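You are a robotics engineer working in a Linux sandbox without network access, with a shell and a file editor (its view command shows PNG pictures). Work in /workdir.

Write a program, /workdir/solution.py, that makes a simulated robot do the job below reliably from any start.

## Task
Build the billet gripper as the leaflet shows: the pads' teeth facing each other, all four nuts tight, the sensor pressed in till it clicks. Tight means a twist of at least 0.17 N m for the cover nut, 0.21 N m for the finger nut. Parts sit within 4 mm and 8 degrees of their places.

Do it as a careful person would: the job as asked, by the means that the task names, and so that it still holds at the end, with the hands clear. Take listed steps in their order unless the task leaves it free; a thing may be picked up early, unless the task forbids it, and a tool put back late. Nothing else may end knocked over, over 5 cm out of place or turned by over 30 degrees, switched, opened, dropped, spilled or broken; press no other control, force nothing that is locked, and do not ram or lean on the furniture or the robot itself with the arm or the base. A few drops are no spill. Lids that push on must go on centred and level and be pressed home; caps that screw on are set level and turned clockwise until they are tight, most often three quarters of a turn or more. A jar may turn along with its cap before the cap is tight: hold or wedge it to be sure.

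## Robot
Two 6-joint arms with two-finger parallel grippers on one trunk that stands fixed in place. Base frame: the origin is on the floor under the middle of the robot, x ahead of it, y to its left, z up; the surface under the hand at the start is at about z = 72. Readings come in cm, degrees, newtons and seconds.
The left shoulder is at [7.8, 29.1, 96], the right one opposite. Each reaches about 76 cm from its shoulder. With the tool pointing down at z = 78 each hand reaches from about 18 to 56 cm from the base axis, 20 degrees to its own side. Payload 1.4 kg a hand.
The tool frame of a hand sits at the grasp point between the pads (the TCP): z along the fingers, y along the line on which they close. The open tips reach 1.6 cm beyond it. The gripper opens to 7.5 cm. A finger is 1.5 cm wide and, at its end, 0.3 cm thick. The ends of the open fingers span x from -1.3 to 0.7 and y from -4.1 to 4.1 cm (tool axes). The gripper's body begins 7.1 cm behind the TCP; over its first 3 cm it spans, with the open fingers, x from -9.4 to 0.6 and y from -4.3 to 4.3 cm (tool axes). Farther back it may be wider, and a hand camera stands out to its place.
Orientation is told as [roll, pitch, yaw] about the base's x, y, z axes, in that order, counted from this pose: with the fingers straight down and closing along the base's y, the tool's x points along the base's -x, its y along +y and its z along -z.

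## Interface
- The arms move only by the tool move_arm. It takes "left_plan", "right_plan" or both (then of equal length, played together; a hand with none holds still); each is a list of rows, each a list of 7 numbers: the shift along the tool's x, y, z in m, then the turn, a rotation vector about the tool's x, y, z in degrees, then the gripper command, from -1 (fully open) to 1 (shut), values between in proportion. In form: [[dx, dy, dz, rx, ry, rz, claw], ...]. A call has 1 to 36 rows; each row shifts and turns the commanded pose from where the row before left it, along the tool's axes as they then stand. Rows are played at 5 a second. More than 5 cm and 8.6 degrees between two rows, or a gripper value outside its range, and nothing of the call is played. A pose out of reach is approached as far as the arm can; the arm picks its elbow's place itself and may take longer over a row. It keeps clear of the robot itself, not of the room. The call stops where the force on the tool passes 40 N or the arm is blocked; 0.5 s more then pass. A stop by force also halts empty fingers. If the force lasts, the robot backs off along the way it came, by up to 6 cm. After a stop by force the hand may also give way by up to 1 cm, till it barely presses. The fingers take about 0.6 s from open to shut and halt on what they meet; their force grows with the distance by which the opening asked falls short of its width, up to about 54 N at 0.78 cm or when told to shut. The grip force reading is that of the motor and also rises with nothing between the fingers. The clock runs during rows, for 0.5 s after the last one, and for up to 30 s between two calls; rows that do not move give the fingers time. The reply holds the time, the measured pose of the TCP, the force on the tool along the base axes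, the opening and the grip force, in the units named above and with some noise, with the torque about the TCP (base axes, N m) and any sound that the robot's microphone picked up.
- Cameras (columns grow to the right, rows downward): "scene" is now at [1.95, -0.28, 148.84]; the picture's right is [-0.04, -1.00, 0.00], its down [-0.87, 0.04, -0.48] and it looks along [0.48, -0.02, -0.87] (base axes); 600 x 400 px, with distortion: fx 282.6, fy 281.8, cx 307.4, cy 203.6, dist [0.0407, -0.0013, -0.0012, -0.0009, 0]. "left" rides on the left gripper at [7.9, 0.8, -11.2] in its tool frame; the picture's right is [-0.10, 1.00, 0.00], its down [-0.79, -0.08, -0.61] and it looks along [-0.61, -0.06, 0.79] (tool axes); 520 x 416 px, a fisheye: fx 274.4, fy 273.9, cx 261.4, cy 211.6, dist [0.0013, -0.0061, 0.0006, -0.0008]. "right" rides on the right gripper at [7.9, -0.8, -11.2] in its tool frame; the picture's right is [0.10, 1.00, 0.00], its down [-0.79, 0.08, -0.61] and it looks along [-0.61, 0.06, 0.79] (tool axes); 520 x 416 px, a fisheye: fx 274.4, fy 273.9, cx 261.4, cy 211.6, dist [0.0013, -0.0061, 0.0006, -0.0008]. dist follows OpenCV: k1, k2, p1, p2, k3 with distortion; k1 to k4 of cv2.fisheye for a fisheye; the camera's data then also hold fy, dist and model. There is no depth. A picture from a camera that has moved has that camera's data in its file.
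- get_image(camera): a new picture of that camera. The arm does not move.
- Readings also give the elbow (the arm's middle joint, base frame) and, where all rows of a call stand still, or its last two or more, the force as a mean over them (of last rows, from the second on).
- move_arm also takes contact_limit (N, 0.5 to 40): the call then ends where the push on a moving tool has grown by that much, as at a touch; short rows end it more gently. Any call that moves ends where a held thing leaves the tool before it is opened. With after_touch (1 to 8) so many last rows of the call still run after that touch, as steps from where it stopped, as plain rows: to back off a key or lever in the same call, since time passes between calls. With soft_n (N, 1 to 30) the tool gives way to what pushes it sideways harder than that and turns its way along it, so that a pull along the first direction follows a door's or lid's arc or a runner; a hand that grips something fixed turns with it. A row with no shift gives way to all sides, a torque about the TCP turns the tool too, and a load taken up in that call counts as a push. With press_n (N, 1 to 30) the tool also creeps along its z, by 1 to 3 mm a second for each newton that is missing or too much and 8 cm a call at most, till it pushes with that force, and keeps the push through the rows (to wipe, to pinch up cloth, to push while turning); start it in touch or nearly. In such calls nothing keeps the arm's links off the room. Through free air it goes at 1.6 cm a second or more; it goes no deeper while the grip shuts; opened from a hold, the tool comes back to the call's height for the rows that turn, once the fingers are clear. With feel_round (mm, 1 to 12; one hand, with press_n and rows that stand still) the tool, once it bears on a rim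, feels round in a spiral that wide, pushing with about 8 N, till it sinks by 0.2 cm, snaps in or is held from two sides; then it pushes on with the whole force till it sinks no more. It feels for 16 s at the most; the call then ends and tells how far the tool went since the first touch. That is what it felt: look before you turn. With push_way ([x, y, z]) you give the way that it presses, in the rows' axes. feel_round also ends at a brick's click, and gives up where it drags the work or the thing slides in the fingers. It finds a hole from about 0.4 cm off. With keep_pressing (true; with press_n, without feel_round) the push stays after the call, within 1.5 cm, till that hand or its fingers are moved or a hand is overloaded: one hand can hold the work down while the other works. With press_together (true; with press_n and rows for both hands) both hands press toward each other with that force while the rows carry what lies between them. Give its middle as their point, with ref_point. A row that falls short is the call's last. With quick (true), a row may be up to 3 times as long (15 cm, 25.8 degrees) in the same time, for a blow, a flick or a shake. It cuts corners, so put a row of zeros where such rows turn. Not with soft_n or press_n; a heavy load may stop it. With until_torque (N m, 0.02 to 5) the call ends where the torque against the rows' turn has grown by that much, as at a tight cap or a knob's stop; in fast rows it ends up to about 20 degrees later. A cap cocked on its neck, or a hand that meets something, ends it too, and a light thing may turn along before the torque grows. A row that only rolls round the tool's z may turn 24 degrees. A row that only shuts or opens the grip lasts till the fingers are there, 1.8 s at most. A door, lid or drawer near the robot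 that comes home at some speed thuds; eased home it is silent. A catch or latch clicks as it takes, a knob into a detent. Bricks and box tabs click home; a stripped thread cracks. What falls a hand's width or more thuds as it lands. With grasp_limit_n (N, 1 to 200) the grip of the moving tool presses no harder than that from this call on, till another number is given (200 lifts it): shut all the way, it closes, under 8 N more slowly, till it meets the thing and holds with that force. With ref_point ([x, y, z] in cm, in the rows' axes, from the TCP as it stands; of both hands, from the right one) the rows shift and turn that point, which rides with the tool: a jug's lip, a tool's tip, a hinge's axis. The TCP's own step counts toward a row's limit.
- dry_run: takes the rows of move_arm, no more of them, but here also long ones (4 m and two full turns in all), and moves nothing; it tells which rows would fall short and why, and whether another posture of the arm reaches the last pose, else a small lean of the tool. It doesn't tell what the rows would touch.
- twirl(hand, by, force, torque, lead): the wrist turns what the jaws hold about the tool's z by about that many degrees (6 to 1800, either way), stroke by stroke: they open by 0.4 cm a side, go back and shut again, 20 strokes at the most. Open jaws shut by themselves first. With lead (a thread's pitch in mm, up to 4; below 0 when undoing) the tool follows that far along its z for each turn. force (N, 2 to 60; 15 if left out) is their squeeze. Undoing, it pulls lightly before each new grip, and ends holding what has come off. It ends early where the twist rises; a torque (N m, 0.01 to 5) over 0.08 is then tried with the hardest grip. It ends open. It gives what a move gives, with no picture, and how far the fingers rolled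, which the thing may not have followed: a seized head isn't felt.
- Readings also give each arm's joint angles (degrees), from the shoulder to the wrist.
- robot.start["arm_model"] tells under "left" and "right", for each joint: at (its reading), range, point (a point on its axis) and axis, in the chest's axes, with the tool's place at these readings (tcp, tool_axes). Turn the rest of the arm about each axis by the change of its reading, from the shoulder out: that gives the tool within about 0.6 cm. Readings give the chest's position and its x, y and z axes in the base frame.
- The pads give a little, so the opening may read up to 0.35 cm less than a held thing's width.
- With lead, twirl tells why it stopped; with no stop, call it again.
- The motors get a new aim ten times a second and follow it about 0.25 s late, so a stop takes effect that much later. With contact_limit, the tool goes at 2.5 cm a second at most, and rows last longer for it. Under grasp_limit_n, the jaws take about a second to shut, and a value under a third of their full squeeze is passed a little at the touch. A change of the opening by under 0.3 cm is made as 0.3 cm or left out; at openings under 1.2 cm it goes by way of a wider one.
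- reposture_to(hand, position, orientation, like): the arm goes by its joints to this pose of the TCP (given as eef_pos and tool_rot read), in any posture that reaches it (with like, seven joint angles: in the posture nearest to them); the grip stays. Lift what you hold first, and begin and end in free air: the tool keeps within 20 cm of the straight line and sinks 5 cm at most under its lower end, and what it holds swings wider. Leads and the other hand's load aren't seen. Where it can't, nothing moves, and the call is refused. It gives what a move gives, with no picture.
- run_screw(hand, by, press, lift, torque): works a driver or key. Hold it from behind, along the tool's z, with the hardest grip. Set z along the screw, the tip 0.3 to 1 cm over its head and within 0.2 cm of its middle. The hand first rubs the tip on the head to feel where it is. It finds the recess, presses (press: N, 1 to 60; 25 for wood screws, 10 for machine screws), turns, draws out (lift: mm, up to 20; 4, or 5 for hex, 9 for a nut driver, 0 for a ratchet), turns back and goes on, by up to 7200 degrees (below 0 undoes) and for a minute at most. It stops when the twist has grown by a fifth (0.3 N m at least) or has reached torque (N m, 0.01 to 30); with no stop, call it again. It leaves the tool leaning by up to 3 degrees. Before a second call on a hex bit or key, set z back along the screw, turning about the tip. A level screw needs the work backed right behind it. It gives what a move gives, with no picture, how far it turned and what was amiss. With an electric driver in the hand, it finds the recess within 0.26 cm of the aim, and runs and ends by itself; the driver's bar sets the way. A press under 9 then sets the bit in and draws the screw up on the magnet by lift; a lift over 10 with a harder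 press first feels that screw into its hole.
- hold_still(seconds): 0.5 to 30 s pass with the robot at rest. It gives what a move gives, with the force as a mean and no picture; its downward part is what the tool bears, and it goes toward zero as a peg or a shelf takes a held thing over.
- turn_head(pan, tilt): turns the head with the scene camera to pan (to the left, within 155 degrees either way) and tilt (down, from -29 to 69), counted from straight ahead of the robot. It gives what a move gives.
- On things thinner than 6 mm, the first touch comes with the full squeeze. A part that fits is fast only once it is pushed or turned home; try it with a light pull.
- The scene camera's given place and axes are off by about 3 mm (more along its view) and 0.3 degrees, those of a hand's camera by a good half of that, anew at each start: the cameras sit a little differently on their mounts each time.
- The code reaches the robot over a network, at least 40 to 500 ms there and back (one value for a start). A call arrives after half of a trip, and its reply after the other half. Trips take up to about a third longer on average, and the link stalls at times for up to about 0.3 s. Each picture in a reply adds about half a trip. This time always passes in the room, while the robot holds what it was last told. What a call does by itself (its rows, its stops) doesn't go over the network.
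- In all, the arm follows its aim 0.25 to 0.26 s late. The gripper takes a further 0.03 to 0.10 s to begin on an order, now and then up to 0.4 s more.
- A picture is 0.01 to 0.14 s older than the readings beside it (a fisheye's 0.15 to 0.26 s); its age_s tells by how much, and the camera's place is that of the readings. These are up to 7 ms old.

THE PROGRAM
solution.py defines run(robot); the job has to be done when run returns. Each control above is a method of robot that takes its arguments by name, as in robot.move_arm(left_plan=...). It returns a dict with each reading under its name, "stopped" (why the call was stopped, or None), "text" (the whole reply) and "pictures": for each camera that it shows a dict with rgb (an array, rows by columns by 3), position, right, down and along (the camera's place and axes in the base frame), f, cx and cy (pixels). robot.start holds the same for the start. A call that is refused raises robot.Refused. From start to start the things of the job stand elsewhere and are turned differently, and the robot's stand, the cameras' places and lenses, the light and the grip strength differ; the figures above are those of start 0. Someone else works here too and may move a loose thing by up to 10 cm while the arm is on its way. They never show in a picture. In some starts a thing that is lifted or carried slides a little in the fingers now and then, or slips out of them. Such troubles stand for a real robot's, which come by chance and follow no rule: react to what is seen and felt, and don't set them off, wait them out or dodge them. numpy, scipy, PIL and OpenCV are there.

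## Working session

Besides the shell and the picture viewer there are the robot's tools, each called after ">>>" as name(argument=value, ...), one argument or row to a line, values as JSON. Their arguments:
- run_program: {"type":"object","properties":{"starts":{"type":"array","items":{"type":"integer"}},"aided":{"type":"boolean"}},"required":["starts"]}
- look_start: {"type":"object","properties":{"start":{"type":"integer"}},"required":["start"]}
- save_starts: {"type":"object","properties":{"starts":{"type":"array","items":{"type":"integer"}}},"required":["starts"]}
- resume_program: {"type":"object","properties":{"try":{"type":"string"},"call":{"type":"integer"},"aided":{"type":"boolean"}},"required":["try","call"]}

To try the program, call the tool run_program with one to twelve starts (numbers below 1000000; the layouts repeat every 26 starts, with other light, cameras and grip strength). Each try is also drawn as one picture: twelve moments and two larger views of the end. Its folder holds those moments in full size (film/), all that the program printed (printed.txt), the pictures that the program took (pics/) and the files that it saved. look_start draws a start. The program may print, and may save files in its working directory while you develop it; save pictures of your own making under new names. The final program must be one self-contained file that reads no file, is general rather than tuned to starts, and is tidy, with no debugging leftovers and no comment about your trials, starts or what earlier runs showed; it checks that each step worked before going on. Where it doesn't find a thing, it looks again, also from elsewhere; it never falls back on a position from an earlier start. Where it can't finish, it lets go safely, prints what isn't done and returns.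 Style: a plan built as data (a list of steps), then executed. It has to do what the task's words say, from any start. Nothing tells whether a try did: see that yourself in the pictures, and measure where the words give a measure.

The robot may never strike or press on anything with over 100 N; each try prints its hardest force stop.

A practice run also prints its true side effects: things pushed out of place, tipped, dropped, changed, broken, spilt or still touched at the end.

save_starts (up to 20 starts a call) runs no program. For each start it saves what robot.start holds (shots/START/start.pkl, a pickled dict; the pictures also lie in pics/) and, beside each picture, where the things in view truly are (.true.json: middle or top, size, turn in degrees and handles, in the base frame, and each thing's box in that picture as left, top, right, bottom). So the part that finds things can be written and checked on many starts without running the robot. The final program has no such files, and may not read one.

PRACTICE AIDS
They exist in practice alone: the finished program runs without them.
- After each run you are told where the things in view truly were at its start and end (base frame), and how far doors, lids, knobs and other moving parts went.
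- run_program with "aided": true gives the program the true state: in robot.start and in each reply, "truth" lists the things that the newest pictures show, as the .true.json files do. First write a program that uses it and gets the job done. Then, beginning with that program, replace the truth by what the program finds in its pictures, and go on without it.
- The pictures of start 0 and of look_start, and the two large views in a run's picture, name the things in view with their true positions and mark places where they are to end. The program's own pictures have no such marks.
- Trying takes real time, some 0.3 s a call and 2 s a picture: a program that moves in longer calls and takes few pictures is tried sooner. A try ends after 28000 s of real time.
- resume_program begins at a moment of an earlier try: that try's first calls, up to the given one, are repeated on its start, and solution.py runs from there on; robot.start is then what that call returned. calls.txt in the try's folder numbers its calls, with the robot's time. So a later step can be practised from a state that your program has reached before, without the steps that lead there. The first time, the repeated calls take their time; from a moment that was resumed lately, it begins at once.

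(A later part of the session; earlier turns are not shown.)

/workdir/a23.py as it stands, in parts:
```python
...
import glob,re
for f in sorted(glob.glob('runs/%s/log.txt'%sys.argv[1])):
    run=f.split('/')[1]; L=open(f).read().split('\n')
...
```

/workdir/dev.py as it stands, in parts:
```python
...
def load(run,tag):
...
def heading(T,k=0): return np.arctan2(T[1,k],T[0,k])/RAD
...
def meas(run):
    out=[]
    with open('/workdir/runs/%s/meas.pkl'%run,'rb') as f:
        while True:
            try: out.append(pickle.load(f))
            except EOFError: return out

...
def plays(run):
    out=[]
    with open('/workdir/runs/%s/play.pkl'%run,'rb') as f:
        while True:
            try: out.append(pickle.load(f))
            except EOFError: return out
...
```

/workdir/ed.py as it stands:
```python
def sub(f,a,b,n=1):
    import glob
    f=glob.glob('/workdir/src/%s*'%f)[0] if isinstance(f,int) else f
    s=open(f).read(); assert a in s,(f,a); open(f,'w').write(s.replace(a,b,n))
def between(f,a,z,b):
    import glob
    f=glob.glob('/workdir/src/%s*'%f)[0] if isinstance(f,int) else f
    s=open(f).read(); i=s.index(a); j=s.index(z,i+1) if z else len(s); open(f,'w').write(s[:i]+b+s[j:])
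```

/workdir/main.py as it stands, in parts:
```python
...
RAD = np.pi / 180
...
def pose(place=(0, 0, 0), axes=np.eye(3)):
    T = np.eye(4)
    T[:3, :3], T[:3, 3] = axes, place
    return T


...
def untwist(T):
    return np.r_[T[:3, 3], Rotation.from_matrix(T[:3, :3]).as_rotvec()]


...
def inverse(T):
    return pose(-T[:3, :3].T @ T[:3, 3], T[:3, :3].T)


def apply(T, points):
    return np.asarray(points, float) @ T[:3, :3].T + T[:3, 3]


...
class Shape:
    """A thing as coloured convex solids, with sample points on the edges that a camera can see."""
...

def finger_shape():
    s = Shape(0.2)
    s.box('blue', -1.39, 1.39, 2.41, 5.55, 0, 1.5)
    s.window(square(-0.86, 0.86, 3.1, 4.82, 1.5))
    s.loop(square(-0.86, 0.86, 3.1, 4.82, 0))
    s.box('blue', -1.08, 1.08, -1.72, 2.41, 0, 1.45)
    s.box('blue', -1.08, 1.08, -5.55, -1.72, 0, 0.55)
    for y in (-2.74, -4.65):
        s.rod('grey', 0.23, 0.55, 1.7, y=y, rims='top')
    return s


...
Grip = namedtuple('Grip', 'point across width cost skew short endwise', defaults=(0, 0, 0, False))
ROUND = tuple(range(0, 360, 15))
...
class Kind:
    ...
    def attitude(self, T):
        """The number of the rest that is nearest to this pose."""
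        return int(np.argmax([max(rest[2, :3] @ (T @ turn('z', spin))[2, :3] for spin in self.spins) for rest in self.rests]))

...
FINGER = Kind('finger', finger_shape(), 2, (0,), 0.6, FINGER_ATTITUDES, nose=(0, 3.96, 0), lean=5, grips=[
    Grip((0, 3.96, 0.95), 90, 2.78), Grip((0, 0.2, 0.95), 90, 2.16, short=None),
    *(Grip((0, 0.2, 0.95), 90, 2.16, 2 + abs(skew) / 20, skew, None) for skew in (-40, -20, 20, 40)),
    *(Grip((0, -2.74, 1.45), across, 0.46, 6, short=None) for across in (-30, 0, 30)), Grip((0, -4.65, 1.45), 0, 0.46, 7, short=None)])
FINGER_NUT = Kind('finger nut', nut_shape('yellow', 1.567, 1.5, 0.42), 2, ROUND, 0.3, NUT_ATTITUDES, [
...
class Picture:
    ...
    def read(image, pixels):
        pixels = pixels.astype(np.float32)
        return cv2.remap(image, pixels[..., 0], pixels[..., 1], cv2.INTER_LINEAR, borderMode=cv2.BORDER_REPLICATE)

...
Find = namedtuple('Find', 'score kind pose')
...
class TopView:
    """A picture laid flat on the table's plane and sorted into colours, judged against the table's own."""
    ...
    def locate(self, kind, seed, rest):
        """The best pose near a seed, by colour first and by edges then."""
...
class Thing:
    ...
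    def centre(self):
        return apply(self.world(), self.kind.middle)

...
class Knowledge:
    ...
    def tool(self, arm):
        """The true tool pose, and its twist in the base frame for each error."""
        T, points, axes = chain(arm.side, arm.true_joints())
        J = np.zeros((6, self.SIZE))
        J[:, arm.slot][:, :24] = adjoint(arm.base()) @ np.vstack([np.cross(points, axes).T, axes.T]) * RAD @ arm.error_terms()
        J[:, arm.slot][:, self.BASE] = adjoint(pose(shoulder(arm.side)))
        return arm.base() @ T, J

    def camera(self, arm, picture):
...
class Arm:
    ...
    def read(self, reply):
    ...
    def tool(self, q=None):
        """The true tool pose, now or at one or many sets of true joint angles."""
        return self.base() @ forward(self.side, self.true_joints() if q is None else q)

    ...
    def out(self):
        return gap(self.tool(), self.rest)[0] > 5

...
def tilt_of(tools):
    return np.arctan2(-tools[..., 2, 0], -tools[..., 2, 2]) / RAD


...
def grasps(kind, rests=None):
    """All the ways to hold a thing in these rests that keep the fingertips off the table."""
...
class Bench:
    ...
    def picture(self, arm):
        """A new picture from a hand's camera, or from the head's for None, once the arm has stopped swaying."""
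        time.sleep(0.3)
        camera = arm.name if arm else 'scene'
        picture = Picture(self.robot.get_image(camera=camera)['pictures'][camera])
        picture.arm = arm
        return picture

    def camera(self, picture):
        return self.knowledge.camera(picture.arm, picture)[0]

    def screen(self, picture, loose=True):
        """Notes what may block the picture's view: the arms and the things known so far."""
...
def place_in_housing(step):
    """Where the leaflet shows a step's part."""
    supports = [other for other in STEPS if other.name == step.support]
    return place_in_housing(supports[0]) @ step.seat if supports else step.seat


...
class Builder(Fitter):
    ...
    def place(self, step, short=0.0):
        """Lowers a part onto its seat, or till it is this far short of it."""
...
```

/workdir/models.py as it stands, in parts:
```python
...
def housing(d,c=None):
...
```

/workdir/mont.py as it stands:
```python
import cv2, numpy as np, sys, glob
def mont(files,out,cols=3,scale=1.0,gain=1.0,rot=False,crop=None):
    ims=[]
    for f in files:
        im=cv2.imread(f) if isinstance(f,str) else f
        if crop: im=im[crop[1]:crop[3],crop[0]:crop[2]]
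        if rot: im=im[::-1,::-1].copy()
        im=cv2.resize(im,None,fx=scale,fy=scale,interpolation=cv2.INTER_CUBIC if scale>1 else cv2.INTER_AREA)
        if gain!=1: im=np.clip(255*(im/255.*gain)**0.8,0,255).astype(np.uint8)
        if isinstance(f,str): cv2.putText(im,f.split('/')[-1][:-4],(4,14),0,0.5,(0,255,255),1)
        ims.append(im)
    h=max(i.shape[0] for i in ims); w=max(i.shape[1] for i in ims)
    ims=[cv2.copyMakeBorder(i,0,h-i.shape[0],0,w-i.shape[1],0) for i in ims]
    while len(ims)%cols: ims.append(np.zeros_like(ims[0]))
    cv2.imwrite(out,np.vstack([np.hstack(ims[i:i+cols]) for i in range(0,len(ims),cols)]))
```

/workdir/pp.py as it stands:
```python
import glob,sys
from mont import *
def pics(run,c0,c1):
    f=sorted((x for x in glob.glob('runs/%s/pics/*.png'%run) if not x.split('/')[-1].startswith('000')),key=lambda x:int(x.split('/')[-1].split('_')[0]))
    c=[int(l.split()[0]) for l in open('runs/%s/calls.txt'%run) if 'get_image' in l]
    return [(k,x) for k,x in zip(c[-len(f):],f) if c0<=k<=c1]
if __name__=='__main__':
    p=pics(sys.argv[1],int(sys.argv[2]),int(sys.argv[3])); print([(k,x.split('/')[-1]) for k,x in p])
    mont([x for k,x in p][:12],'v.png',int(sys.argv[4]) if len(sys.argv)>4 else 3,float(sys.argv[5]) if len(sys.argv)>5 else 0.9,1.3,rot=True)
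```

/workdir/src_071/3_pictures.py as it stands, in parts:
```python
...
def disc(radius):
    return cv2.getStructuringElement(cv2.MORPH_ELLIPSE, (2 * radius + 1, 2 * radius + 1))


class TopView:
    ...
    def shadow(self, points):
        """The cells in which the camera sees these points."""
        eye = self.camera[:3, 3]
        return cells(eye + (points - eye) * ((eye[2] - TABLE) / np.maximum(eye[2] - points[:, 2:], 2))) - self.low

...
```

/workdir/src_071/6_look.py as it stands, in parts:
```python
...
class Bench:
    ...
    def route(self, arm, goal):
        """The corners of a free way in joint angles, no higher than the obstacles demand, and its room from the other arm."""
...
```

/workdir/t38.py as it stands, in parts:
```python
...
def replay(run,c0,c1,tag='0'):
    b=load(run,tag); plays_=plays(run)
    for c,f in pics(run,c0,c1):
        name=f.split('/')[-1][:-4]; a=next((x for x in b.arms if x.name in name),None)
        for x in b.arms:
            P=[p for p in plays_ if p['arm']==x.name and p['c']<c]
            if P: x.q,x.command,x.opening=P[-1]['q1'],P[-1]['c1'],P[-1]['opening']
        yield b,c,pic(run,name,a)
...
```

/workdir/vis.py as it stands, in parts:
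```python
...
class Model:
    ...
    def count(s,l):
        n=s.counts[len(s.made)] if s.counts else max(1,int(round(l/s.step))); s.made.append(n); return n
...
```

```bash
cd /workdir && sed -n 142,275p src/6_look.py; sed -n '/^    def sort/,$p' src/3_pictures.py; cat t38.py
```

```text
    def take_stock(self, picture, centre=None, radius=None):
        """Replaces what is known of the loose things in view by what the picture shows."""
        self.screen(picture, loose=False)
        camera, known = self.camera(picture), self.loose()
        inside = np.ones(EXTENT, bool) if centre is None else np.linalg.norm((places() - centre)[..., :2], axis=2) < radius - 3
        fitted = [thing.kind for thing in self.knowledge.things if thing.fitted]
        kinds = [kind for kind in PARTS + (BLOCK,) if fitted.count(kind) < kind.count]
        finds, view = self.perched(picture, centre, radius, inside), TopView(picture, camera, self.top, centre, radius, self.paper)
        for find in finds + view.find(kinds, self.allowed & inside, [kind for kind in self.upset if picture.arm or kind.size.max() > 4]):
            where = apply(find.pose, find.kind.middle)
            if self.paper[tuple(np.clip(cells(where).astype(int), 0, EXTENT - 1))]:
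                continue
            clear = picture.shows(apply(inverse(camera) @ find.pose, find.kind.shape.points), find).mean()
            twins = [thing for thing in known if thing.kind is find.kind
                     and np.linalg.norm(thing.centre() - where) < 2 + find.kind.size.max() / 4]
            if twins:
                known.remove(twins[0])
                if clear < 0.6 or (twins[0].verified and not picture.arm and np.linalg.norm(twins[0].centre() - where) < 1):
                    continue
            elif len(self.knowledge.things) >= 23 or find.score < self.least_score(picture, find.kind, where):
                continue
            thing = twins[0] if twins else self.knowledge.add(find.kind, find.pose)
            self.put(thing, find.pose)
            thing.score = find.score
            thing.verified = bool(picture.arm) and np.linalg.norm(camera[:3, 3] - where) < 30 and clear > 0.6
        for thing in known:
            where, points = thing.centre(), apply(inverse(camera) @ thing.pose, thing.kind.shape.points)
            near = centre is None or np.linalg.norm((where - centre)[:2]) < radius - 3 - thing.kind.size.max() / 2
            if near and picture.shows(points).mean() > 0.8 and (picture.arm or thing.kind is not BLOCK):
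                self.knowledge.things.remove(thing)
                if picture.arm and thing.kind in self.upset:
                    self.refuted.append((thing.kind, where))
        return view

    def least_score(self, picture, kind, point):
        """How well a new find has to match: better where a close look has found no such thing before."""
        if any(other is kind and np.linalg.norm(place - point) < 3 for other, place in self.refuted):
            return 0.62 if picture.arm else np.inf
        return 0.45

    def put(self, thing, T, slack=0.6):
        """Notes that a thing lies, in the rest that is nearest to this pose, on the table, the base plate or the cover."""
        rest = thing.kind.rests[thing.kind.attitude(T)]
        axis = 0 if abs(rest[2, 2]) > 0.9 else 2
        heading = (np.arctan2(T[1, axis], T[0, axis]) - np.arctan2(rest[1, axis], rest[0, axis])) / RAD
        laid = shift(z=self.table()) @ turn('z', heading if thing.kind.period(rest) else 0) @ rest
        away = apply(T, thing.kind.middle) - apply(laid, thing.kind.middle)
        laid = shift(*away[:2]) @ laid
        over = (np.abs(apply(inverse(self.housing.pose) @ laid, thing.kind.shape.points))[:, :2] < PLATE[:2]).all(1).mean()
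        over *= thing.kind in self.upset
        lean = 0.1 + 40 * (0 < over < 0.8) / thing.kind.size.max()
        height = DECK if away[2] > DECK - 2 else PLATE[2] * min(1.5 * over, 1)
        self.knowledge.lay(thing, shift(z=height) @ laid, spread(slack, slack, 0.3 if over else 0.03, lean, lean, 8 * slack), self.housing)

    # -------- the head's view

    def face(self, point):
        self.robot.turn_head(pan=float(np.arctan2(point[1], point[0]) / RAD),
                             tilt=float(min(np.arctan2(149 - TABLE, np.hypot(*point[:2])) / RAD, 68)))
        self.knowledge.head_moved()

    def find_housing(self):
        for target in (None, (52, 0), (40, -35), (40, 35), (15, -50), (15, 50)):
            if target:
                self.face(target)
            picture = self.picture(None)
            self.screen(picture)
            finds = TopView(picture, picture.told).find([HOUSING])
            if finds and finds[0].score > 0.5:
                self.housing = self.knowledge.add(HOUSING, finds[0].pose)
                self.housing.fitted = True
                self.knowledge.lay(self.housing, finds[0].pose, spread(1, 1, 0.2, 0.02, 0.02, 2))
                return
        raise Trouble('the housing is nowhere to be seen')

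    def map_table(self, picture):
        """Finds the extent of the table top and the leaflet that stands on it."""
        self.screen(picture, loose=False)
        view = TopView(picture, self.camera(picture))
        back, left, _ = np.moveaxis(apply(inverse(self.housing.pose), places()), -1, 0)
        paper = ((view.colours['white'] > 0.5) & (back > 7) & (back < 60) & (np.abs(left) < 38)).astype(np.uint8)
        outlines, _ = cv2.findContours(cv2.morphologyEx(paper, cv2.MORPH_CLOSE, disc(3)), cv2.RETR_EXTERNAL, cv2.CHAIN_APPROX_SIMPLE)
        cv2.drawContours(paper, outlines, -1, 1, -1)
        paper &= cv2.dilate(cv2.morphologyEx(paper, cv2.MORPH_OPEN, disc(15)), disc(8))
        if paper.any():
            spots = cv2.convexHull(np.argwhere(paper))[:, 0]
            fill(paper, spots, 1)
            foot = np.c_[CORNER + spots * CELL, np.full(len(spots), TABLE + 2)]
            self.wall = [foot + k * (0.8 * self.housing.pose[:3, 0] + 2 * UP) for k in range(14)]
        near = (np.abs(back) < 36) & (np.abs(left) < 56)
        bare = cv2.morphologyEx((view.colours['table'] > 0.5).astype(np.uint8), cv2.MORPH_OPEN, disc(6))
        top = np.zeros_like(bare)
        fill(top, np.argwhere((bare > 0) & near & (paper == 0)), 1)
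        self.paper = paper > 0
        self.top = (top > 0) & (paper == 0) & (view.seen > 0)
        self.allowed = near & (cv2.erode(paper, disc(10)) == 0) & ((cv2.dilate(top, disc(10)) > 0) | (view.seen == 0))

    def survey(self):
        """With the arms out of the way, sees from the head where everything is; gives the places in plain view."""
        self.park(*self.arms)
        if self.housing is None:
            self.find_housing()
            self.face(apply(self.housing.pose, (-5, 0, 0)))
        picture = self.picture(None)
        self.measure(picture, self.housing, 0.3)
        if self.top is None:
            self.map_table(picture)
        return self.take_stock(picture).seen > 0

    # -------- moving

    def raised(self, arm, T, height, nearer=0.0):
        """The pose lifted to a height, and moved towards or from the shoulder as far as the reach demands."""
        inward = shoulder(arm.side)[:2] - T[:2, 3]
        options = np.array([shift(*((nearer + back) * inward / np.linalg.norm(inward)), max(height - T[2, 3], 0)) @ T
                            for back in sorted(np.arange(-12, 20, 0.5), key=abs)])
        return next(iter(options[arm.room_at(options) > 1.5]), T)

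    def over(self, arm, T, height):
        return self.raised(arm, T, T[2, 3] + height)

    def apart(self, arm, q):
        """The least room between the two arms, with this one at q."""
        a, b = arm.balls(q), self.other(arm).balls()
        return (np.linalg.norm(a[:, None, :3] - b[:, :3], axis=2) - a[:, None, 3] - b[:, 3]).min()

    def route(self, arm, goal):
        """The corners of a free way in joint angles, no higher than the obstacles demand, and its room from the other arm."""
        obstacles, start = self.obstacles(), arm.tool()
        carried = arm.carried()
        top, home = max(start[2, 3], goal[2, 3]), aim(shoulder(arm.side) + (28, 0, 4), 0, 10)
        ways = [(top + rise, nearer, []) for rise in (0, 2, 4, 7, 10, 14, 18, 23) for nearer in (0, 4)[:1 + (rise > 3)]]
        routes = ([self.raised(arm, start, height, nearer), *via, self.raised(arm, goal, height, nearer)]
    def sort(self, tone):
        red, warm, light = np.moveaxis(tone, -1, 0)
        neutral = ramp(warm, -0.07, -0.13) * ramp(warm, -0.42, -0.3) * ramp(red, -0.26, -0.18)
        dull = ramp(warm, 0.3, 0.15) * ramp(warm, -0.5, -0.35) * ramp(red, -0.35, -0.2)
        colours = dict(
            table=ramp(np.abs(red), 0.12, 0.06) * ramp(np.abs(warm), 0.13, 0.07) * ramp(light, 0.35, 0.2)
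            * ramp(light, -0.9, -0.6),
            yellow=ramp(warm, 0.15, 0.35) * ramp(0.5 * warm - red, -0.04, 0.04) * ramp(red, -0.15, -0.05),
            orange=ramp(red, 0.1, 0.25) * ramp(red - 0.4 * warm, 0, 0.08),
            green=ramp(red, -0.2, -0.4) * ramp(warm, -0.1, 0.02),
            blue=ramp(warm, -0.3, -0.45),
            grey=neutral * ramp(light, -0.9, -0.65),
            metal=neutral,
            dark=dull * ramp(light, -0.4, -0.7),
            white=ramp(light, 0.15, 0.3) * dull,
            teal=ramp(red, -0.14, -0.2) * ramp(warm, -0.06, -0.12) * ramp(warm, -0.38, -0.3) * ramp(light, -0.3, -0.5))
        return {name: (layer * self.seen).astype(np.float32) for name, layer in colours.items()}

    def shadow(self, points):
        """The cells in which the camera sees these points."""
        eye = self.camera[:3, 3]
        return cells(eye + (points - eye) * ((eye[2] - TABLE) / np.maximum(eye[2] - points[:, 2:], 2))) - self.low

    def cut(self, layer, low, high):
        inner, outer = np.clip(low, 0, layer.shape), np.clip(high, 0, layer.shape)
        piece = np.zeros(high - low, np.float32)
        if (outer > inner).all():
            (a, b), (c, d) = inner - low, outer - low
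            piece[a:c, b:d] = layer[inner[0]:outer[0], inner[1]:outer[1]]
        return piece

    def match(self, kind, T, reach):
        """Shifts a thing over the table to where the colours fit it best."""
        eye = self.camera[:3, 3]
        whole = self.shadow(apply(T, kind.shape.corners()))
        low, high = np.floor(whole.min(0)).astype(int) - 5, np.ceil(whole.max(0)).astype(int) + 6
        if (high - low).max() > 200:
            return Find(-1.0, kind, T)
        names = [None] + list(self.colours)
        paint = np.zeros(high - low, np.uint8)
        for solid in sorted(kind.shape.solids, key=lambda s: -np.linalg.norm(apply(T, s.corners.mean(0)) - eye)):
            for corners, colour in [(solid.corners, solid.colour)] + (solid.marks if T[2, 2] > 0.5 else []):
                fill(paint, self.shadow(apply(T, corners)) - low, 1 + names.index(colour))
        body = (paint > 0).astype(np.uint8)
        rim = cv2.dilate(body, disc(4)) > cv2.dilate(body, disc(1))
        paint[cv2.erode(body, disc(1)) == 0] = 0

        def total(layer, mask):
            return cv2.matchTemplate(self.cut(layer, low - reach, high + reach), mask.astype(np.float32), cv2.TM_CCORR)

        inside = paint > 1
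        hits = sum(total(self.colours[names[k - 1]], paint == k) for k in np.unique(paint[inside]))
        around = total(self.ground * (0.6 * self.colours[kind.colour] + 0.4 * (1 - self.colours['table'])), rim)
        score = hits / (0.6 * total(self.seen, inside) + 0.4 * max(inside.sum(), 1)) \
            - (around + 0.3) / (total(self.ground, rim) + 1)
        near = score >= score.max() - 0.015
        near &= np.hypot(*(np.indices(score.shape).T - np.unravel_index(score.argmax(), score.shape)).T) < 3
        move = (np.argwhere(near).mean(0) - reach) * CELL * (1 - kind.size[2] / 2 / (eye[2] - TABLE))
        return Find(float(score.max()), kind, shift(*move) @ T)

    def seeds(self, kind, allowed, count):
        """Places on the table at which a patch of the thing's colour stands out."""
        width = np.sort(kind.size[:2])[0] / CELL / 3
        layer = self.colours[kind.colour]
        if kind is HOUSING:
            layer = cv2.GaussianBlur(layer, (0, 0), width)
        blob = cv2.GaussianBlur(layer, (0, 0), width) - cv2.GaussianBlur(layer, (0, 0), 3 * width)
        peaks = (blob >= cv2.dilate(blob, disc(int(2 + kind.size[:2].max())))) & (blob > (0.02 if kind is HOUSING else 0.12))
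        spots = np.argwhere(peaks & allowed)
        eye = self.camera[:3, 3]
        nearer = 1 - min(kind.size[2], kind.rests[0][2, 3] + kind.size[2]) * 0.4 / (eye[2] - TABLE)
        return [np.r_[(eye + (self.places[i, j] - eye) * nearer)[:2], TABLE]
                for i, j in spots[np.argsort(-blob[tuple(spots.T)])[:count]]]

    def locate(self, kind, seed, rest):
        """The best pose near a seed, by colour first and by edges then."""
        period, span = kind.period(rest), np.ptp(apply(rest, kind.shape.corners()), axis=0)[:2].max()
        headings = range(0, period, 10 if span > 8 else 15) if period else [0]
        if kind is HOUSING:
            headings = np.arctan2(seed[1], seed[0]) / RAD + np.arange(-80, 81, 10)
        finds = [self.match(kind, pose(seed) @ turn('z', a) @ rest, int(5 + span * 1.5)) for a in headings]
        scores = np.array([find.score for find in finds])
        peaks = np.flatnonzero((scores >= np.roll(scores, 1)) & (scores >= np.roll(scores, -1))
                               & (scores > max(0.15, scores.max() - 0.2)))
        results = []
        for k in peaks[np.argsort(-scores[peaks])][:4]:
            T = finds[k].pose
            centre = pose(apply(T, kind.middle))
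            rough = max((self.match(kind, centre @ turn('z', a) @ inverse(centre) @ T, 3)
                         for a in ((0, -3, 3, -6, 6) if period else (0,))), key=lambda find: find.score)
            level = adjoint(pose(axes=rough.pose[:3, :3].T))
            loose = 0.15 if self.picture.fisheye else 0.02
            fit = self.picture.fit(kind.shape, inverse(self.camera) @ rough.pose,
                                   level @ spread(0.4, 0.4, loose, 5 * loose, 5 * loose, 8) @ level.T,
                                   widths=(4, 2.5, 1.5, 1, 0.7) if self.picture.fisheye else (1, 0.7))
            results.append(Find((rough.score + fit.quality) / 2, kind, self.camera @ fit.pose))
        return results

    def find(self, kinds, allowed=None, upset=()):
        """The things in view, best first, no two in one place. The upset kinds may lie in any of their rests;
        one that is upside down shows more edges, and so fainter ones."""
        allowed = self.seen > 0 if allowed is None else allowed[self.window]
        finds = [find._replace(score=find.score - 0.02 * (k > 0) + 0.04 * (rest[2, 2] < -0.9)) for kind in kinds
                 for seed in self.seeds(kind, allowed, 4 + 3 * kind.count)
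                 for k, rest in enumerate(kind.rests if kind in upset else kind.rests[:1])
                 for find in self.locate(kind, seed, rest)]
        kept, taken = [], np.zeros(self.seen.shape, np.uint8)
        for find in sorted(finds, key=lambda find: -find.score):
            mask = np.zeros_like(taken)
            for solid in find.kind.shape.solids:
                fill(mask, self.shadow(apply(find.pose, solid.corners)), 1)
            mask &= self.colours[find.kind.colour] > 0.5
            if find.score > 0.3 and (mask & taken).sum() < 0.35 * mask.sum():
                kept.append(find)
                taken |= mask
        return kept

from dev import *
from t37 import pic
from pp import pics
import json,glob
main.trace=lambda *a:None
def truth(layout):
    T={}
    for f in glob.glob('shots/%d/pics/*.true.json'%layout):
        for t in json.load(open(f))['things']: T[(t['name'],tuple(t['centre']))]=t
    return T
def replay(run,c0,c1,tag='0'):
    b=load(run,tag); plays_=plays(run)
    for c,f in pics(run,c0,c1):
        name=f.split('/')[-1][:-4]; a=next((x for x in b.arms if x.name in name),None)
        for x in b.arms:
            P=[p for p in plays_ if p['arm']==x.name and p['c']<c]
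            if P: x.q,x.command,x.opening=P[-1]['q1'],P[-1]['c1'],P[-1]['opening']
        yield b,c,pic(run,name,a)
if __name__=='__main__':
    run,layout,c0,c1=sys.argv[1],*map(int,sys.argv[2:5])
    T=[(k[0],np.array(k[1])) for k in truth(layout)]
    for b,c,p in replay(run,c0,c1):
        if not p.arm: continue
        b.screen(p,loose=False); cam=b.camera(p); ray=cam[:3,:3]@np.array([0,0,1.]); ray=cam[:3,:3]@(inverse(p.arm.mount)[:3,:3]@np.array([-0.37,0,0.93]))
        centre=cam[:3,3]+ray*(72-cam[2,3])/ray[2]
        b.upset={SLIDER}; before={id(t):(t.centre(),t.score) for t in b.loose()}
        b.take_stock(p,centre,17)
        out=[]
        for t in b.loose(SLIDER):
            if id(t) in before and np.allclose(before[id(t)][0],t.centre()): continue
            n,d=min(((n,np.linalg.norm((x-t.centre())[:2])) for n,x in T),key=lambda x:x[1])
            out.append('%s %.0f: %.2f%s a%d d%.0f'%(n if 'slider' not in n or d>2 else 'TRUE',d,t.credit(),'v'*int(t.verified),SLIDER.attitude(t.pose),np.linalg.norm(cam[:3,3]-t.centre()))+(' @%s'%t.centre().round() if d>2 else ''))
        if out: print(c,'; '.join(out))
```

```bash
cd /workdir && ls runs/*/shot_*.pkl | tr '\n' ' '; grep -l "shot_" t*.py; cat t37.py | head -30; du -sh runs; df -h . | tail -1; ls runs | awk -F_ '{print $1}' | sort -u | tr '\n' ' '
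```

```text
runs/060_start29/shot_covernut0.pkl runs/060_start29/shot_covernut1.pkl runs/060_start29/shot_covernut2.pkl runs/060_start29/shot_finger3.pkl runs/060_start29/shot_fingernut0.pkl runs/060_start29/shot_fingernut1.pkl runs/060_start29/shot_fingernut2.pkl t29.py
from dev import *
import json
from PIL import Image
main.trace=lambda *a:None
def pic(run,name,arm):
    d=json.load(open('runs/%s/pics/%s.json'%(run,name))); d['rgb']=np.array(Image.open('runs/%s/pics/%s.png'%(run,name)))
    p=Picture(d); p.arm=arm; return p
if __name__=='__main__':
  ims=[]
  for tag,name in (('t214','250_right'),('t221','258_right'),('t221','256_scene')):
    b=load('067_start42',tag); a=[x for x in b.arms if x.name=='right'][0] if 'right' in name else None
    p=pic('067_start42',name,a); b.screen(p,loose=False); c=b.camera(p)
    P=places()[::3,::3].reshape(-1,3); Q=apply(inverse(c),P); ok=p.shows(Q); u=p.project(Q[ok])
    im=np.clip(255*(p.rgb[:,:,::-1]/255*1.3)**.8,0,255).astype(np.uint8); im=cv2.resize(im,None,fx=1.2,fy=1.2)
    for x in u*1.2: cv2.circle(im,(int(x[0]),int(x[1])),0,(0,0,255),-1)
    ims.append(cv2.copyMakeBorder(im,0,500-im.shape[0],0,0,0))
  cv2.imwrite('v.png',np.hstack(ims))
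8.7G	runs
/dev/vda        252G   11G   71G  13% /
003 004 005 006 007 008 009 010 011 012 013 014 015 016 017 018 019 020 021 022 023 024 025 026 027 028 029 030 031 032 033 034 035 036 037 038 039 040 041 042 043 044 045 046 047 048 049 050 051 052 053 054 055 056 057 058 059 060 061 062 063 064 065 066 067 069 070 071 072 073 
```

```bash
cd /workdir && cat > t40.py <<'E'
from t38 import *
import re,sys
def scores(b,p,centre):
    b.screen(p,loose=False); cam=b.camera(p); v=TopView(p,cam,b.top,centre,17,b.paper); out=[]
    seeds=[s for s in v.seeds(FINGER,(b.allowed)[v.window],10) if np.linalg.norm((s-centre)[:2])<6]
    for k in (0,4):
        F=[f for s in seeds for f in v.locate(FINGER,s,FINGER.rests[k])]
        out.append(max(F,key=lambda f:f.score) if F else Find(0,FINGER,np.eye(4)))
    return v,out
if __name__=='__main__':
  for run in sorted(glob.glob('runs/07[02]_*'))+sorted(glob.glob('runs/066_*')):
    run=run[5:]
    try: L=open('runs/%s/log.txt'%run).read()
    except FileNotFoundError: continue
    cs=[int(x) for x in re.findall(r'#(\d+) carry finger (?:left|right)',L)][:3]; res=[]
    M=meas(run)
    for c in cs:
        tag=[t for t,k in re.findall(r'== saved (\d+) at call (\d+)',L) if int(k)<=c][-1]
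        for b,cc,p in replay(run,c,c,tag):
            m=[x for x in M if x['c']==c and x['kind']=='finger'][-1]
            b.screen(p); centre=apply(b.camera(p)@m['T'],FINGER.middle)
            v,o=scores(b,p,centre); res.append('%.2f/%.2f'%(o[0].score,o[1].score)+('!' if o[1].score+.02>o[0].score else ''))
    print(run,*res)
E
time python t40.py
```

```text
070_start42 0.81/0.77 0.83/0.80 0.82/0.69
070_start50 0.78/0.75 0.82/0.80!
070_start51 0.85/0.77 0.81/0.77 0.82/0.73
070_start52 0.85/0.84! 0.85/0.78 0.81/0.79
070_start53 0.82/0.80 0.83/0.79 0.81/0.79!
070_start54 0.84/0.83! 0.83/0.76 0.79/0.75
070_start55 0.83/0.79 0.82/0.72 0.81/0.79!
070_start56 0.81/0.78 0.82/0.77 0.80/0.77
070_start57 0.83/0.82! 0.84/0.84!
070_start68 0.82/0.80 0.80/0.76 0.81/0.72
072_start58 0.85/0.84! 0.85/0.84!
072_start61 0.84/0.77 0.83/0.79 0.82/0.76
072_start69 0.82/0.80 0.85/0.84!
072_start70 0.82/0.80 0.85/0.85! 0.79/0.77
072_start71 0.84/0.84! 0.86/0.80 0.82/0.78
072_start72 0.81/0.78 0.85/0.76 0.83/0.81!
real	0m40.199s
user	0m38.025s
sys	0m0.289s
```

```bash
cd /workdir && python - <<'E'
from dev import *
for tag in ('6','t1011','7'):
    b=load('072_start70',tag); H=b.housing.pose
    print(tag,'housing',H[:3,3],heading(H))
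    for n in ('left slider','right slider','left finger'):
        if n in b.built:
            t=b.built[n]; print('   ',n,t.centre(),'off',(inverse(H)@t.pose-place_in_housing(t.step))[:3,3])
    a=b.arms[0]
    if a.load: print('   held',apply(a.load.pose,FINGER.nose), untwist(inverse(a.load.pose)@inverse(grasps(FINGER)[0].held))[3:]/RAD, a.tool()[:3,2], a.knowledge.errors[a.slot][24:30])
for m in meas('072_start70'):
    if 760<m['c']<870 and m['kind']!='housing': print(m['c'],m['arm'],m['kind'],'%.2f'%m['quality'], apply(m['mount']@m['T'],FINGER.nose) if m['held']==m['arm'] else '')
E
python -c "
from mont import *
import glob
mont(sorted(glob.glob('runs/072_start70/m/07[67]*_slider.jpg'))+sorted(glob.glob('runs/072_start70/m/078*r.jpg')),'v.png',5,0.66,1.0)"
```

```text
6 housing [60.77 -0.93 72.03] -0.027678155928444297
    left slider [60.76  3.02 79.27] off [-0.01 -0.02 -0.06]
    right slider [60.73 -4.93 79.25] off [-0.03 -0.01 -0.08]
t1011 housing [60.78 -0.95 72.  ] -0.05532160115815831
    left slider [60.75  2.49 79.24] off [-0.03 -0.53 -0.07]
    right slider [60.73 -4.95 79.22] off [-0.03 -0.01 -0.08]
   held [0.47 0.01 1.87] [75.03 -0.52  0.25] [ 0.57 -0.02 -0.82] [ 0.11  0.25  0.22  0.    0.   -0.01]
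7 housing [60.79 -0.96 72.03] -0.08263062458602566
    left slider [60.77  2.56 79.25] off [-0.02 -0.45 -0.08]
    right slider [60.74 -4.96 79.24] off [-0.03 -0.01 -0.08]
    left finger [56.72  2.79 80.29] off [-0.03 -0.24 -0.14]
764 left finger 0.68 [ 0.86 -0.06  1.77]
767 left finger 0.45 [ 0.84 -0.06  1.73]
771 left finger 0.45 [ 0.84 -0.07  1.73]
771 left finger 0.60 [ 0.96 -0.08  1.95]
772 right slider 0.62 
772 right finger 0.60 
772 right finger 0.64 
775 left finger 0.65 [ 0.82 -0.07  1.86]
776 right slider 0.60 
776 right finger 0.66 
788 left finger 0.67 [ 0.82 -0.08  1.84]
789 right finger 0.65 
846 left finger 0.65 [ 0.81 -0.08  1.84]
850 left finger 0.65 [ 0.82 -0.07  1.84]
851 right slider 0.62 
851 right finger 0.63 
854 left finger 0.65 [ 0.82 -0.07  1.84]
855 right slider 0.64 
855 right finger 0.64 
865 left finger 0.66 [ 0.82 -0.07  1.85]
866 right finger 0.62 
```

View /workdir/v.png

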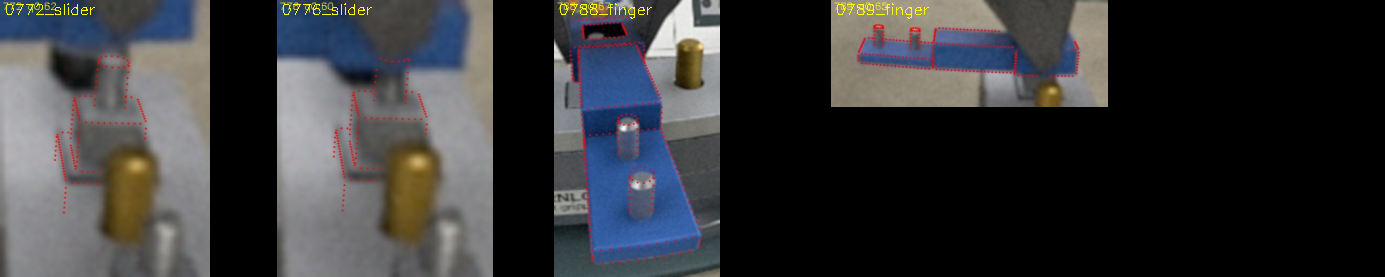

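```bash
cd /workdir && cat > a29.py <<'E'
import re,glob,sys
for run in sorted(sum((glob.glob('runs/%s_*'%k) for k in sys.argv[1:]),[])):
    try: L=open(run+'/log.txt').read()
    except FileNotFoundError: continue
    parts=re.split(r'== saved \d+ at call',L)
    print(run[5:].ljust(14),' '.join('%2d%s'%(len(re.findall(r'#\d+ tap ',p)),'T'*min(p.count('Trouble:'),1) or ' ') for p in parts[1:14]),re.findall(r'time ([\d.]+)',L)[-1])
E
echo "               pis sl  sl  cov cn  cn  fi  fi  fn  fn  pad pad sen"; python a29.py 065 066 070 072
```

```text
               pis sl  sl  cov cn  cn  fi  fi  fn  fn  pad pad sen
070_start42     1   2   1   1   2   2   1   2   2   2   1   1   1  2200.7
070_start50     1   1   1   1   2   2   8   3   2   2   1   1   1  2101.6
070_start51     4   1   1   1   2   2   1   4   2   2   1   2   3  2495.6
070_start52     1   1   1   1   2   2   1   1   2   2   1   1   2  2048.2
070_start53     1   1   1   1T  2   2   1   1   3   2   1   1   1  2090.3
070_start54     2   1   1   1   2   2   7   1   2   2   1   4   1  2212.6
070_start55     1   1   2   1   2   2   1   1   2   2   2   1   1  3341.9
070_start56     1   1   1   2T  2   2   1   1   2   2   1   1   1  2539.5
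070_start57     2   1   1   1   2   2   1   5   4   2   1   1   1  2113.4
070_start68     1   1   1   1   3   3   1   1   2   2   1   3   3  2260.7
072_start58     1   1   1   1   2   2   1   1   2   2   1T  1   1  2649.6
072_start61     1   1   1   1   5   3   1   1   2   2T 2119.7
072_start69     1   1   2   1   2T  2   2   1   2   2   1   1   1  2139.3
072_start70     1   1   3   1   3T  2  44T  8T  2   2   1   1   1  3639.4
072_start71     1   1   1   1   2   2   1   1   2   2   1   1   1  2296.8
072_start72     1   1   1   1   2   2   1   1   2   2   1   1   1  2069.8
```

```bash
cd /workdir && tail -12 runs/072_start70/calls.txt | cut -c1-260; python - <<'E'
from dev import *
for p in plays('072_start70')[-5:]: print(p['c'],p['arm'],p['n'],p['k'],p['q0'],p['c1'],p['q1'])
b=load('072_start70','13'); a=b.arms[1]
print(a.tool()[:3,3],tilt_of(a.tool()),a.q, b.arms[0].q, b.arms[0].out())
r=b.route(a,a.rest); print(np.array(r[0]),r[1])
E
sed -n '/def route/,/def travel/p' src/6_look.py
```

```text
2111 3628.2 s move_arm
2112 3630.0 s move_arm
2113 3631.8 s move_arm
2114 3633.6 s move_arm
2115 3635.6 s move_arm
2116 3636.4 s reposture_to
2117 3637.4 s move_arm
2118 3639.4 s move_arm
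2119 3639.8 s get_image
2120 3641.5 s move_arm
2121 3642.4 s reposture_to
2122 3642.5 s get_image
2114 right 1 {'pace': 0.3, 'wait': 2} [22.46 52.58 70.23 29.72 91.43  3.52] [22.46 59.72 74.51 38.02 91.27  3.49] [22.45 52.68 70.29 29.77 91.37  3.42]
2115 right 1 {'pace': 0.4} [22.45 52.68 70.29 29.77 91.37  3.42] [22.45 52.68 70.29 29.77 91.37  3.42] [22.44 52.51 69.77 29.54 91.26  3.47]
2117 right 0 {'wait': 2, 'grasp_limit_n': 200} [22.44 52.44 69.77 29.51 91.27  3.47] [22.44 52.51 69.77 29.54 91.26  3.47] [22.44 52.46 69.79 29.48 91.27  3.47]
2118 right 3 {'wait': 2} [22.44 52.46 69.79 29.48 91.27  3.47] [22.52 49.59 66.88 34.21 91.25  3.47] [22.51 50.57 67.79 33.56 91.29  3.54]
2120 right 2 {'pace': 1.0, 'wait': 0} [22.51 50.57 67.79 33.56 91.29  3.54] [-55.98  13.17  86.72  80.75  89.98   0.26] [22.31 56.68 20.55 74.79 91.23  3.45]
[56.1  -9.33 82.96] 28.348188869381673 [22.51 50.57 67.79 33.56 91.29  3.54] [-57.59   9.62  89.99  74.78  93.27  -0.29] False
[[ 22.49  51.01  68.14  33.05  91.39   2.12]
 [ 22.45  55.91  21.6   74.7   91.37   2.08]
 [-55.78  14.    86.56  79.69  90.48  -0.78]
 [-55.78  14.    86.56  79.69  90.48  -0.78]] inf
    def route(self, arm, goal):
        """The corners of a free way in joint angles, no higher than the obstacles demand, and its room from the other arm."""
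        obstacles, start = self.obstacles(), arm.tool()
        carried = arm.carried()
        top, home = max(start[2, 3], goal[2, 3]), aim(shoulder(arm.side) + (28, 0, 4), 0, 10)
        ways = [(top + rise, nearer, []) for rise in (0, 2, 4, 7, 10, 14, 18, 23) for nearer in (0, 4)[:1 + (rise > 3)]]
        routes = ([self.raised(arm, start, height, nearer), *via, self.raised(arm, goal, height, nearer)]
                  for height, nearer, via in ways + [(92, 0, [home]), (100, 0, [home]), (96, 6, [home])])
        distance, angle = gap(start, goal)
        margin, height = (0.4, 0.3) if distance < 2.5 and angle < 12 else (1.2, 1.0)
        best, apart = None, min(self.apart(arm, arm.true_joints()), APART + 1)
        for route in routes:
            corners = [arm.true_joints()] + [arm.joints_at(T) for T in route + [goal]]
            if not np.isfinite(corners).all():
                continue
            legs = legs_through(corners)
            tools = [arm.tool(leg) for leg in legs]
            middle, free = np.vstack(tools[1:-1]), arm.room_at(np.vstack(tools))
            ends = [obstacles.clearance(leg, arm.opening, 0.2, carried) for leg in (tools[0], tools[-1][::-1])]
            nearest = min(self.apart(arm, q) for q in np.vstack(legs)[::3]) if self.other(arm).out() else np.inf
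            faults = [height - obstacles.clearance(middle, arm.opening, margin, carried).min(),
                      (TABLE + 7.5 - arm.lowest(middle).min()) / 12 * (distance > 10),
                      (min(free[0], free[-1], 1.5) - free.min() - 0.5) / 2,
                      *(min(heights[0], 0.3) - heights.min() - 0.2 for heights in ends),
                      0.2 - obstacles.clearance(middle, arm.opening, 0.2, carried).min()]
            if nearest < 10 and max(faults[1:]) < 0.8 and not arm.gets_past(corners[1:]):
                nearest = -np.inf
            fault = max(0.7 * np.tanh(max(faults[0], apart - nearest - 0.3) / 2), *faults[1:])
            trace('route', faults)
            if best is None or fault < best[0]:
                best = fault, corners, nearest
            if fault <= 0:
                break
        if best is None or best[0] > 0.8:
            raise Trouble('no free way for the %s hand' % arm.name)
        return best[1:]

    def lowered(self, arm, corners):
        """The same way as low as is safe, so that a load that slips has not far to fall.
        It stays above the loose things round it, since someone may have moved them."""
        tools = arm.tool(np.vstack(legs_through(corners)))
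        tops = [apply(thing.pose, thing.kind.shape.corners())[:, 2].max() for thing in self.loose()
                if np.linalg.norm(tools[:, :2, 3] - thing.centre()[:2], axis=1).min() < 18]
        obstacles, load = self.obstacles(), np.array([apply(T, arm.carried()) for T in tools])
        spare = np.min([obstacles.clearance(tools, arm.opening, 2.4), obstacles.above(load, 5).min(1),
                        arm.lowest(tools) - max([self.table() + 2.1] + tops)], 0) - 1.2
        drops = [(arm.room_at(shift(z=-drop) @ tools) > 1.5) & (drop <= spare) for drop in np.arange(0.5, 25, 0.5)]
        heights = tools[:, 2, 3] - 0.5 * np.cumprod(drops, 0).sum(0)
        heights[[0, -1]] = tools[[0, -1], 2, 3]
        marks = np.array([apply(T, [(0, 0, 0), (0, 8, 0), (-8, 0, -6)])[:, :2] for T in tools])
        along = np.r_[0, np.cumsum(np.linalg.norm(np.diff(marks, axis=0), axis=2).max(1))]
        tools[:, 2, 3] = np.minimum(tools[:, 2, 3], (heights - 1.5 * np.abs(along[:, None] - along)).max(1))
        kept = [0]
        for k in range(1, len(tools) - 1):
            if max(np.divide(gap(tools[kept[-1]], tools[k + 1]), (2.5, 4.5))) > 1 and gap(tools[kept[-1]], tools[k])[0] > 0.3:
                kept.append(k)
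        return [*arm.joints_at(tools[kept]), corners[-1]]

    def travel(self, arm, goal, wait=3, beside=False):
```

```bash
cd /workdir && python - <<'E'
from dev import *
import glob,collections
Q=collections.defaultdict(list)
for run in glob.glob('runs/07[02]_*'):
    for m in meas(run[5:]):
        if m['held']: Q[m['kind'],'own' if m['held']==m['arm'] else 'wit'].append(m['quality'])
for k in sorted(Q):
    q=np.array(Q[k]); print(k,len(q),np.percentile(q,[2,10,50,90]),'<.45: %d  .45-.55: %d'%((q<.45).sum(),((q>=.45)&(q<.55)).sum()))
E
```

```text
('cover', 'own') 77 [0.64 0.71 0.74 0.76] <.45: 1  .45-.55: 0
('cover', 'wit') 29 [0.61 0.63 0.7  0.73] <.45: 0  .45-.55: 0
('cover nut', 'own') 136 [0.47 0.56 0.64 0.72] <.45: 2  .45-.55: 8
('cover nut', 'wit') 54 [0.48 0.53 0.59 0.68] <.45: 0  .45-.55: 11
('finger', 'own') 197 [0.43 0.59 0.67 0.72] <.45: 9  .45-.55: 7
('finger', 'wit') 92 [0.53 0.6  0.65 0.69] <.45: 2  .45-.55: 0
('finger nut', 'own') 134 [0.5  0.66 0.73 0.77] <.45: 1  .45-.55: 3
('finger nut', 'wit') 65 [0.47 0.54 0.65 0.7 ] <.45: 1  .45-.55: 7
('pad', 'own') 148 [0.66 0.71 0.76 0.77] <.45: 1  .45-.55: 0
('pad', 'wit') 60 [0.6  0.61 0.68 0.72] <.45: 0  .45-.55: 0
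('piston', 'own') 67 [0.64 0.65 0.69 0.73] <.45: 0  .45-.55: 0
('piston', 'wit') 34 [0.58 0.64 0.69 0.72] <.45: 0  .45-.55: 0
('sensor', 'own') 84 [0.56 0.64 0.68 0.72] <.45: 1  .45-.55: 1
('sensor', 'wit') 34 [0.35 0.47 0.64 0.72] <.45: 3  .45-.55: 3
('slider', 'own') 153 [0.5  0.57 0.67 0.71] <.45: 2  .45-.55: 5
('slider', 'wit') 64 [0.5  0.57 0.66 0.69] <.45: 0  .45-.55: 5
```

```bash
cd /workdir && cat > e1.py <<'E'
from ed import *
sub(2,"""def finger_shape():
    s = Shape(0.2)""","""PINS = (-2.74, -4.65)


def finger_shape():
    s = Shape(0.2)""")
sub(2,"    for y in (-2.74, -4.65):\n","    for y in PINS:\n")
sub(2,"""    *(Grip((0, -2.74, 1.45), across, 0.46, 6, short=None) for across in (-30, 0, 30)), Grip((0, -4.65, 1.45), 0, 0.46, 7, short=None)])""",
"""    *(Grip((0, PINS[0], 1.45), across, 0.46, 6, short=None) for across in (-30, 0, 30)), Grip((0, PINS[1], 1.45), 0, 0.46, 7, short=None)])""")
between(3,"    def find(self, kinds","        kept, taken = [], np.zeros",'''    def handicap(self, find):
        """What counts against a find's attitude. A nut that is upside down shows more edges, and so fainter ones;
        a finger has much the same outline either way up, but shows its pins only when upright."""
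        upright, handicap = find.pose[2, 2], 0.02 * (find.kind.attitude(find.pose) > 0)
        if abs(upright) < 0.9:
            return handicap
        if find.kind is FINGER and self.picture.fisheye:
            spots = self.shadow(apply(find.pose, [(0, y, 0.6 + 0.6 * upright) for y in PINS]))
            blue = self.picture.read(cv2.erode(self.colours['blue'], disc(1)), spots[None, :, ::-1]).mean()
            return handicap + 0.1 * (blue if upright > 0 else 1 - blue)
        return handicap - 0.04 * (upright < 0 and find.kind.spins == ROUND)

    def find(self, kinds, allowed=None, upset=()):
        """The things in view, best first, no two in one place. The upset kinds may lie in any of their rests."""
        allowed = self.seen > 0 if allowed is None else allowed[self.window]
        finds = [find._replace(score=find.score - self.handicap(find)) for kind in kinds
                 for seed in self.seeds(kind, allowed, 4 + 3 * kind.count)
                 for rest in (kind.rests if kind in upset else kind.rests[:1]) for find in self.locate(kind, seed, rest)]
''')
E
cat ed.py; python e1.py; sh build.sh; sed -n '/def handicap/,/return kept/p' src/3_pictures.py | tail -22
sed -i "s/res.append('%.2f\/%.2f'%(o\[0\].score,o\[1\].score)+('!' if o\[1\].score+.02>o\[0\].score else ''))/res.append('%.2f-%.2f\/%.2f-%.2f'%(o[0].score,v.handicap(o[0]),o[1].score,v.handicap(o[1])))/" t40.py; python t40.py
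```

```text
def sub(f,a,b,n=1):
    import glob
    f=glob.glob('/workdir/src/%s*'%f)[0] if isinstance(f,int) else f
    s=open(f).read(); assert a in s,(f,a); open(f,'w').write(s.replace(a,b,n))
def between(f,a,z,b):
    import glob
    f=glob.glob('/workdir/src/%s*'%f)[0] if isinstance(f,int) else f
    s=open(f).read(); i=s.index(a); j=s.index(z,i+1) if z else len(s); open(f,'w').write(s[:i]+b+s[j:])
        if find.kind is FINGER and self.picture.fisheye:
            spots = self.shadow(apply(find.pose, [(0, y, 0.6 + 0.6 * upright) for y in PINS]))
            blue = self.picture.read(cv2.erode(self.colours['blue'], disc(1)), spots[None, :, ::-1]).mean()
            return handicap + 0.1 * (blue if upright > 0 else 1 - blue)
        return handicap - 0.04 * (upright < 0 and find.kind.spins == ROUND)

    def find(self, kinds, allowed=None, upset=()):
        """The things in view, best first, no two in one place. The upset kinds may lie in any of their rests."""
        allowed = self.seen > 0 if allowed is None else allowed[self.window]
        finds = [find._replace(score=find.score - self.handicap(find)) for kind in kinds
                 for seed in self.seeds(kind, allowed, 4 + 3 * kind.count)
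                 for rest in (kind.rests if kind in upset else kind.rests[:1]) for find in self.locate(kind, seed, rest)]
        kept, taken = [], np.zeros(self.seen.shape, np.uint8)
        for find in sorted(finds, key=lambda find: -find.score):
            mask = np.zeros_like(taken)
            for solid in find.kind.shape.solids:
                fill(mask, self.shadow(apply(find.pose, solid.corners)), 1)
            mask &= self.colours[find.kind.colour] > 0.5
            if find.score > 0.3 and (mask & taken).sum() < 0.35 * mask.sum():
                kept.append(find)
                taken |= mask
        return kept
070_start42 0.81-0.02/0.77-0.12 0.83-0.00/0.80-0.12 0.82-0.03/0.69-0.08
070_start50 0.78-0.00/0.75-0.12 0.82-0.00/0.80-0.12
070_start51 0.85-0.01/0.77-0.12 0.81-0.00/0.77-0.12 0.82-0.02/0.73-0.12
070_start52 0.85-0.00/0.84-0.12 0.85-0.00/0.78-0.12 0.81-0.00/0.79-0.12
070_start53 0.82-0.00/0.80-0.12 0.83-0.01/0.79-0.12 0.81-0.00/0.79-0.12
070_start54 0.84-0.00/0.83-0.12 0.83-0.00/0.76-0.12 0.79-0.00/0.75-0.12
070_start55 0.83-0.00/0.79-0.12 0.82-0.04/0.72-0.11 0.81-0.00/0.79-0.12
070_start56 0.81-0.00/0.78-0.12 0.82-0.00/0.77-0.12 0.80-0.00/0.77-0.12
070_start57 0.83-0.00/0.82-0.12 0.84-0.00/0.84-0.12
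070_start68 0.82-0.02/0.80-0.12 0.80-0.00/0.76-0.12 0.81-0.00/0.72-0.12
072_start58 0.85-0.00/0.84-0.12 0.85-0.00/0.84-0.12
072_start61 0.84-0.02/0.77-0.12 0.83-0.00/0.79-0.12 0.82-0.03/0.76-0.12
072_start69 0.82-0.00/0.80-0.12 0.85-0.00/0.84-0.12
072_start70 0.82-0.00/0.80-0.12 0.85-0.00/0.85-0.12 0.79-0.00/0.77-0.12
072_start71 0.84-0.00/0.84-0.12 0.86-0.00/0.80-0.12 0.82-0.00/0.78-0.12
072_start72 0.81-0.00/0.78-0.12 0.85-0.02/0.76-0.12 0.83-0.00/0.81-0.12
```

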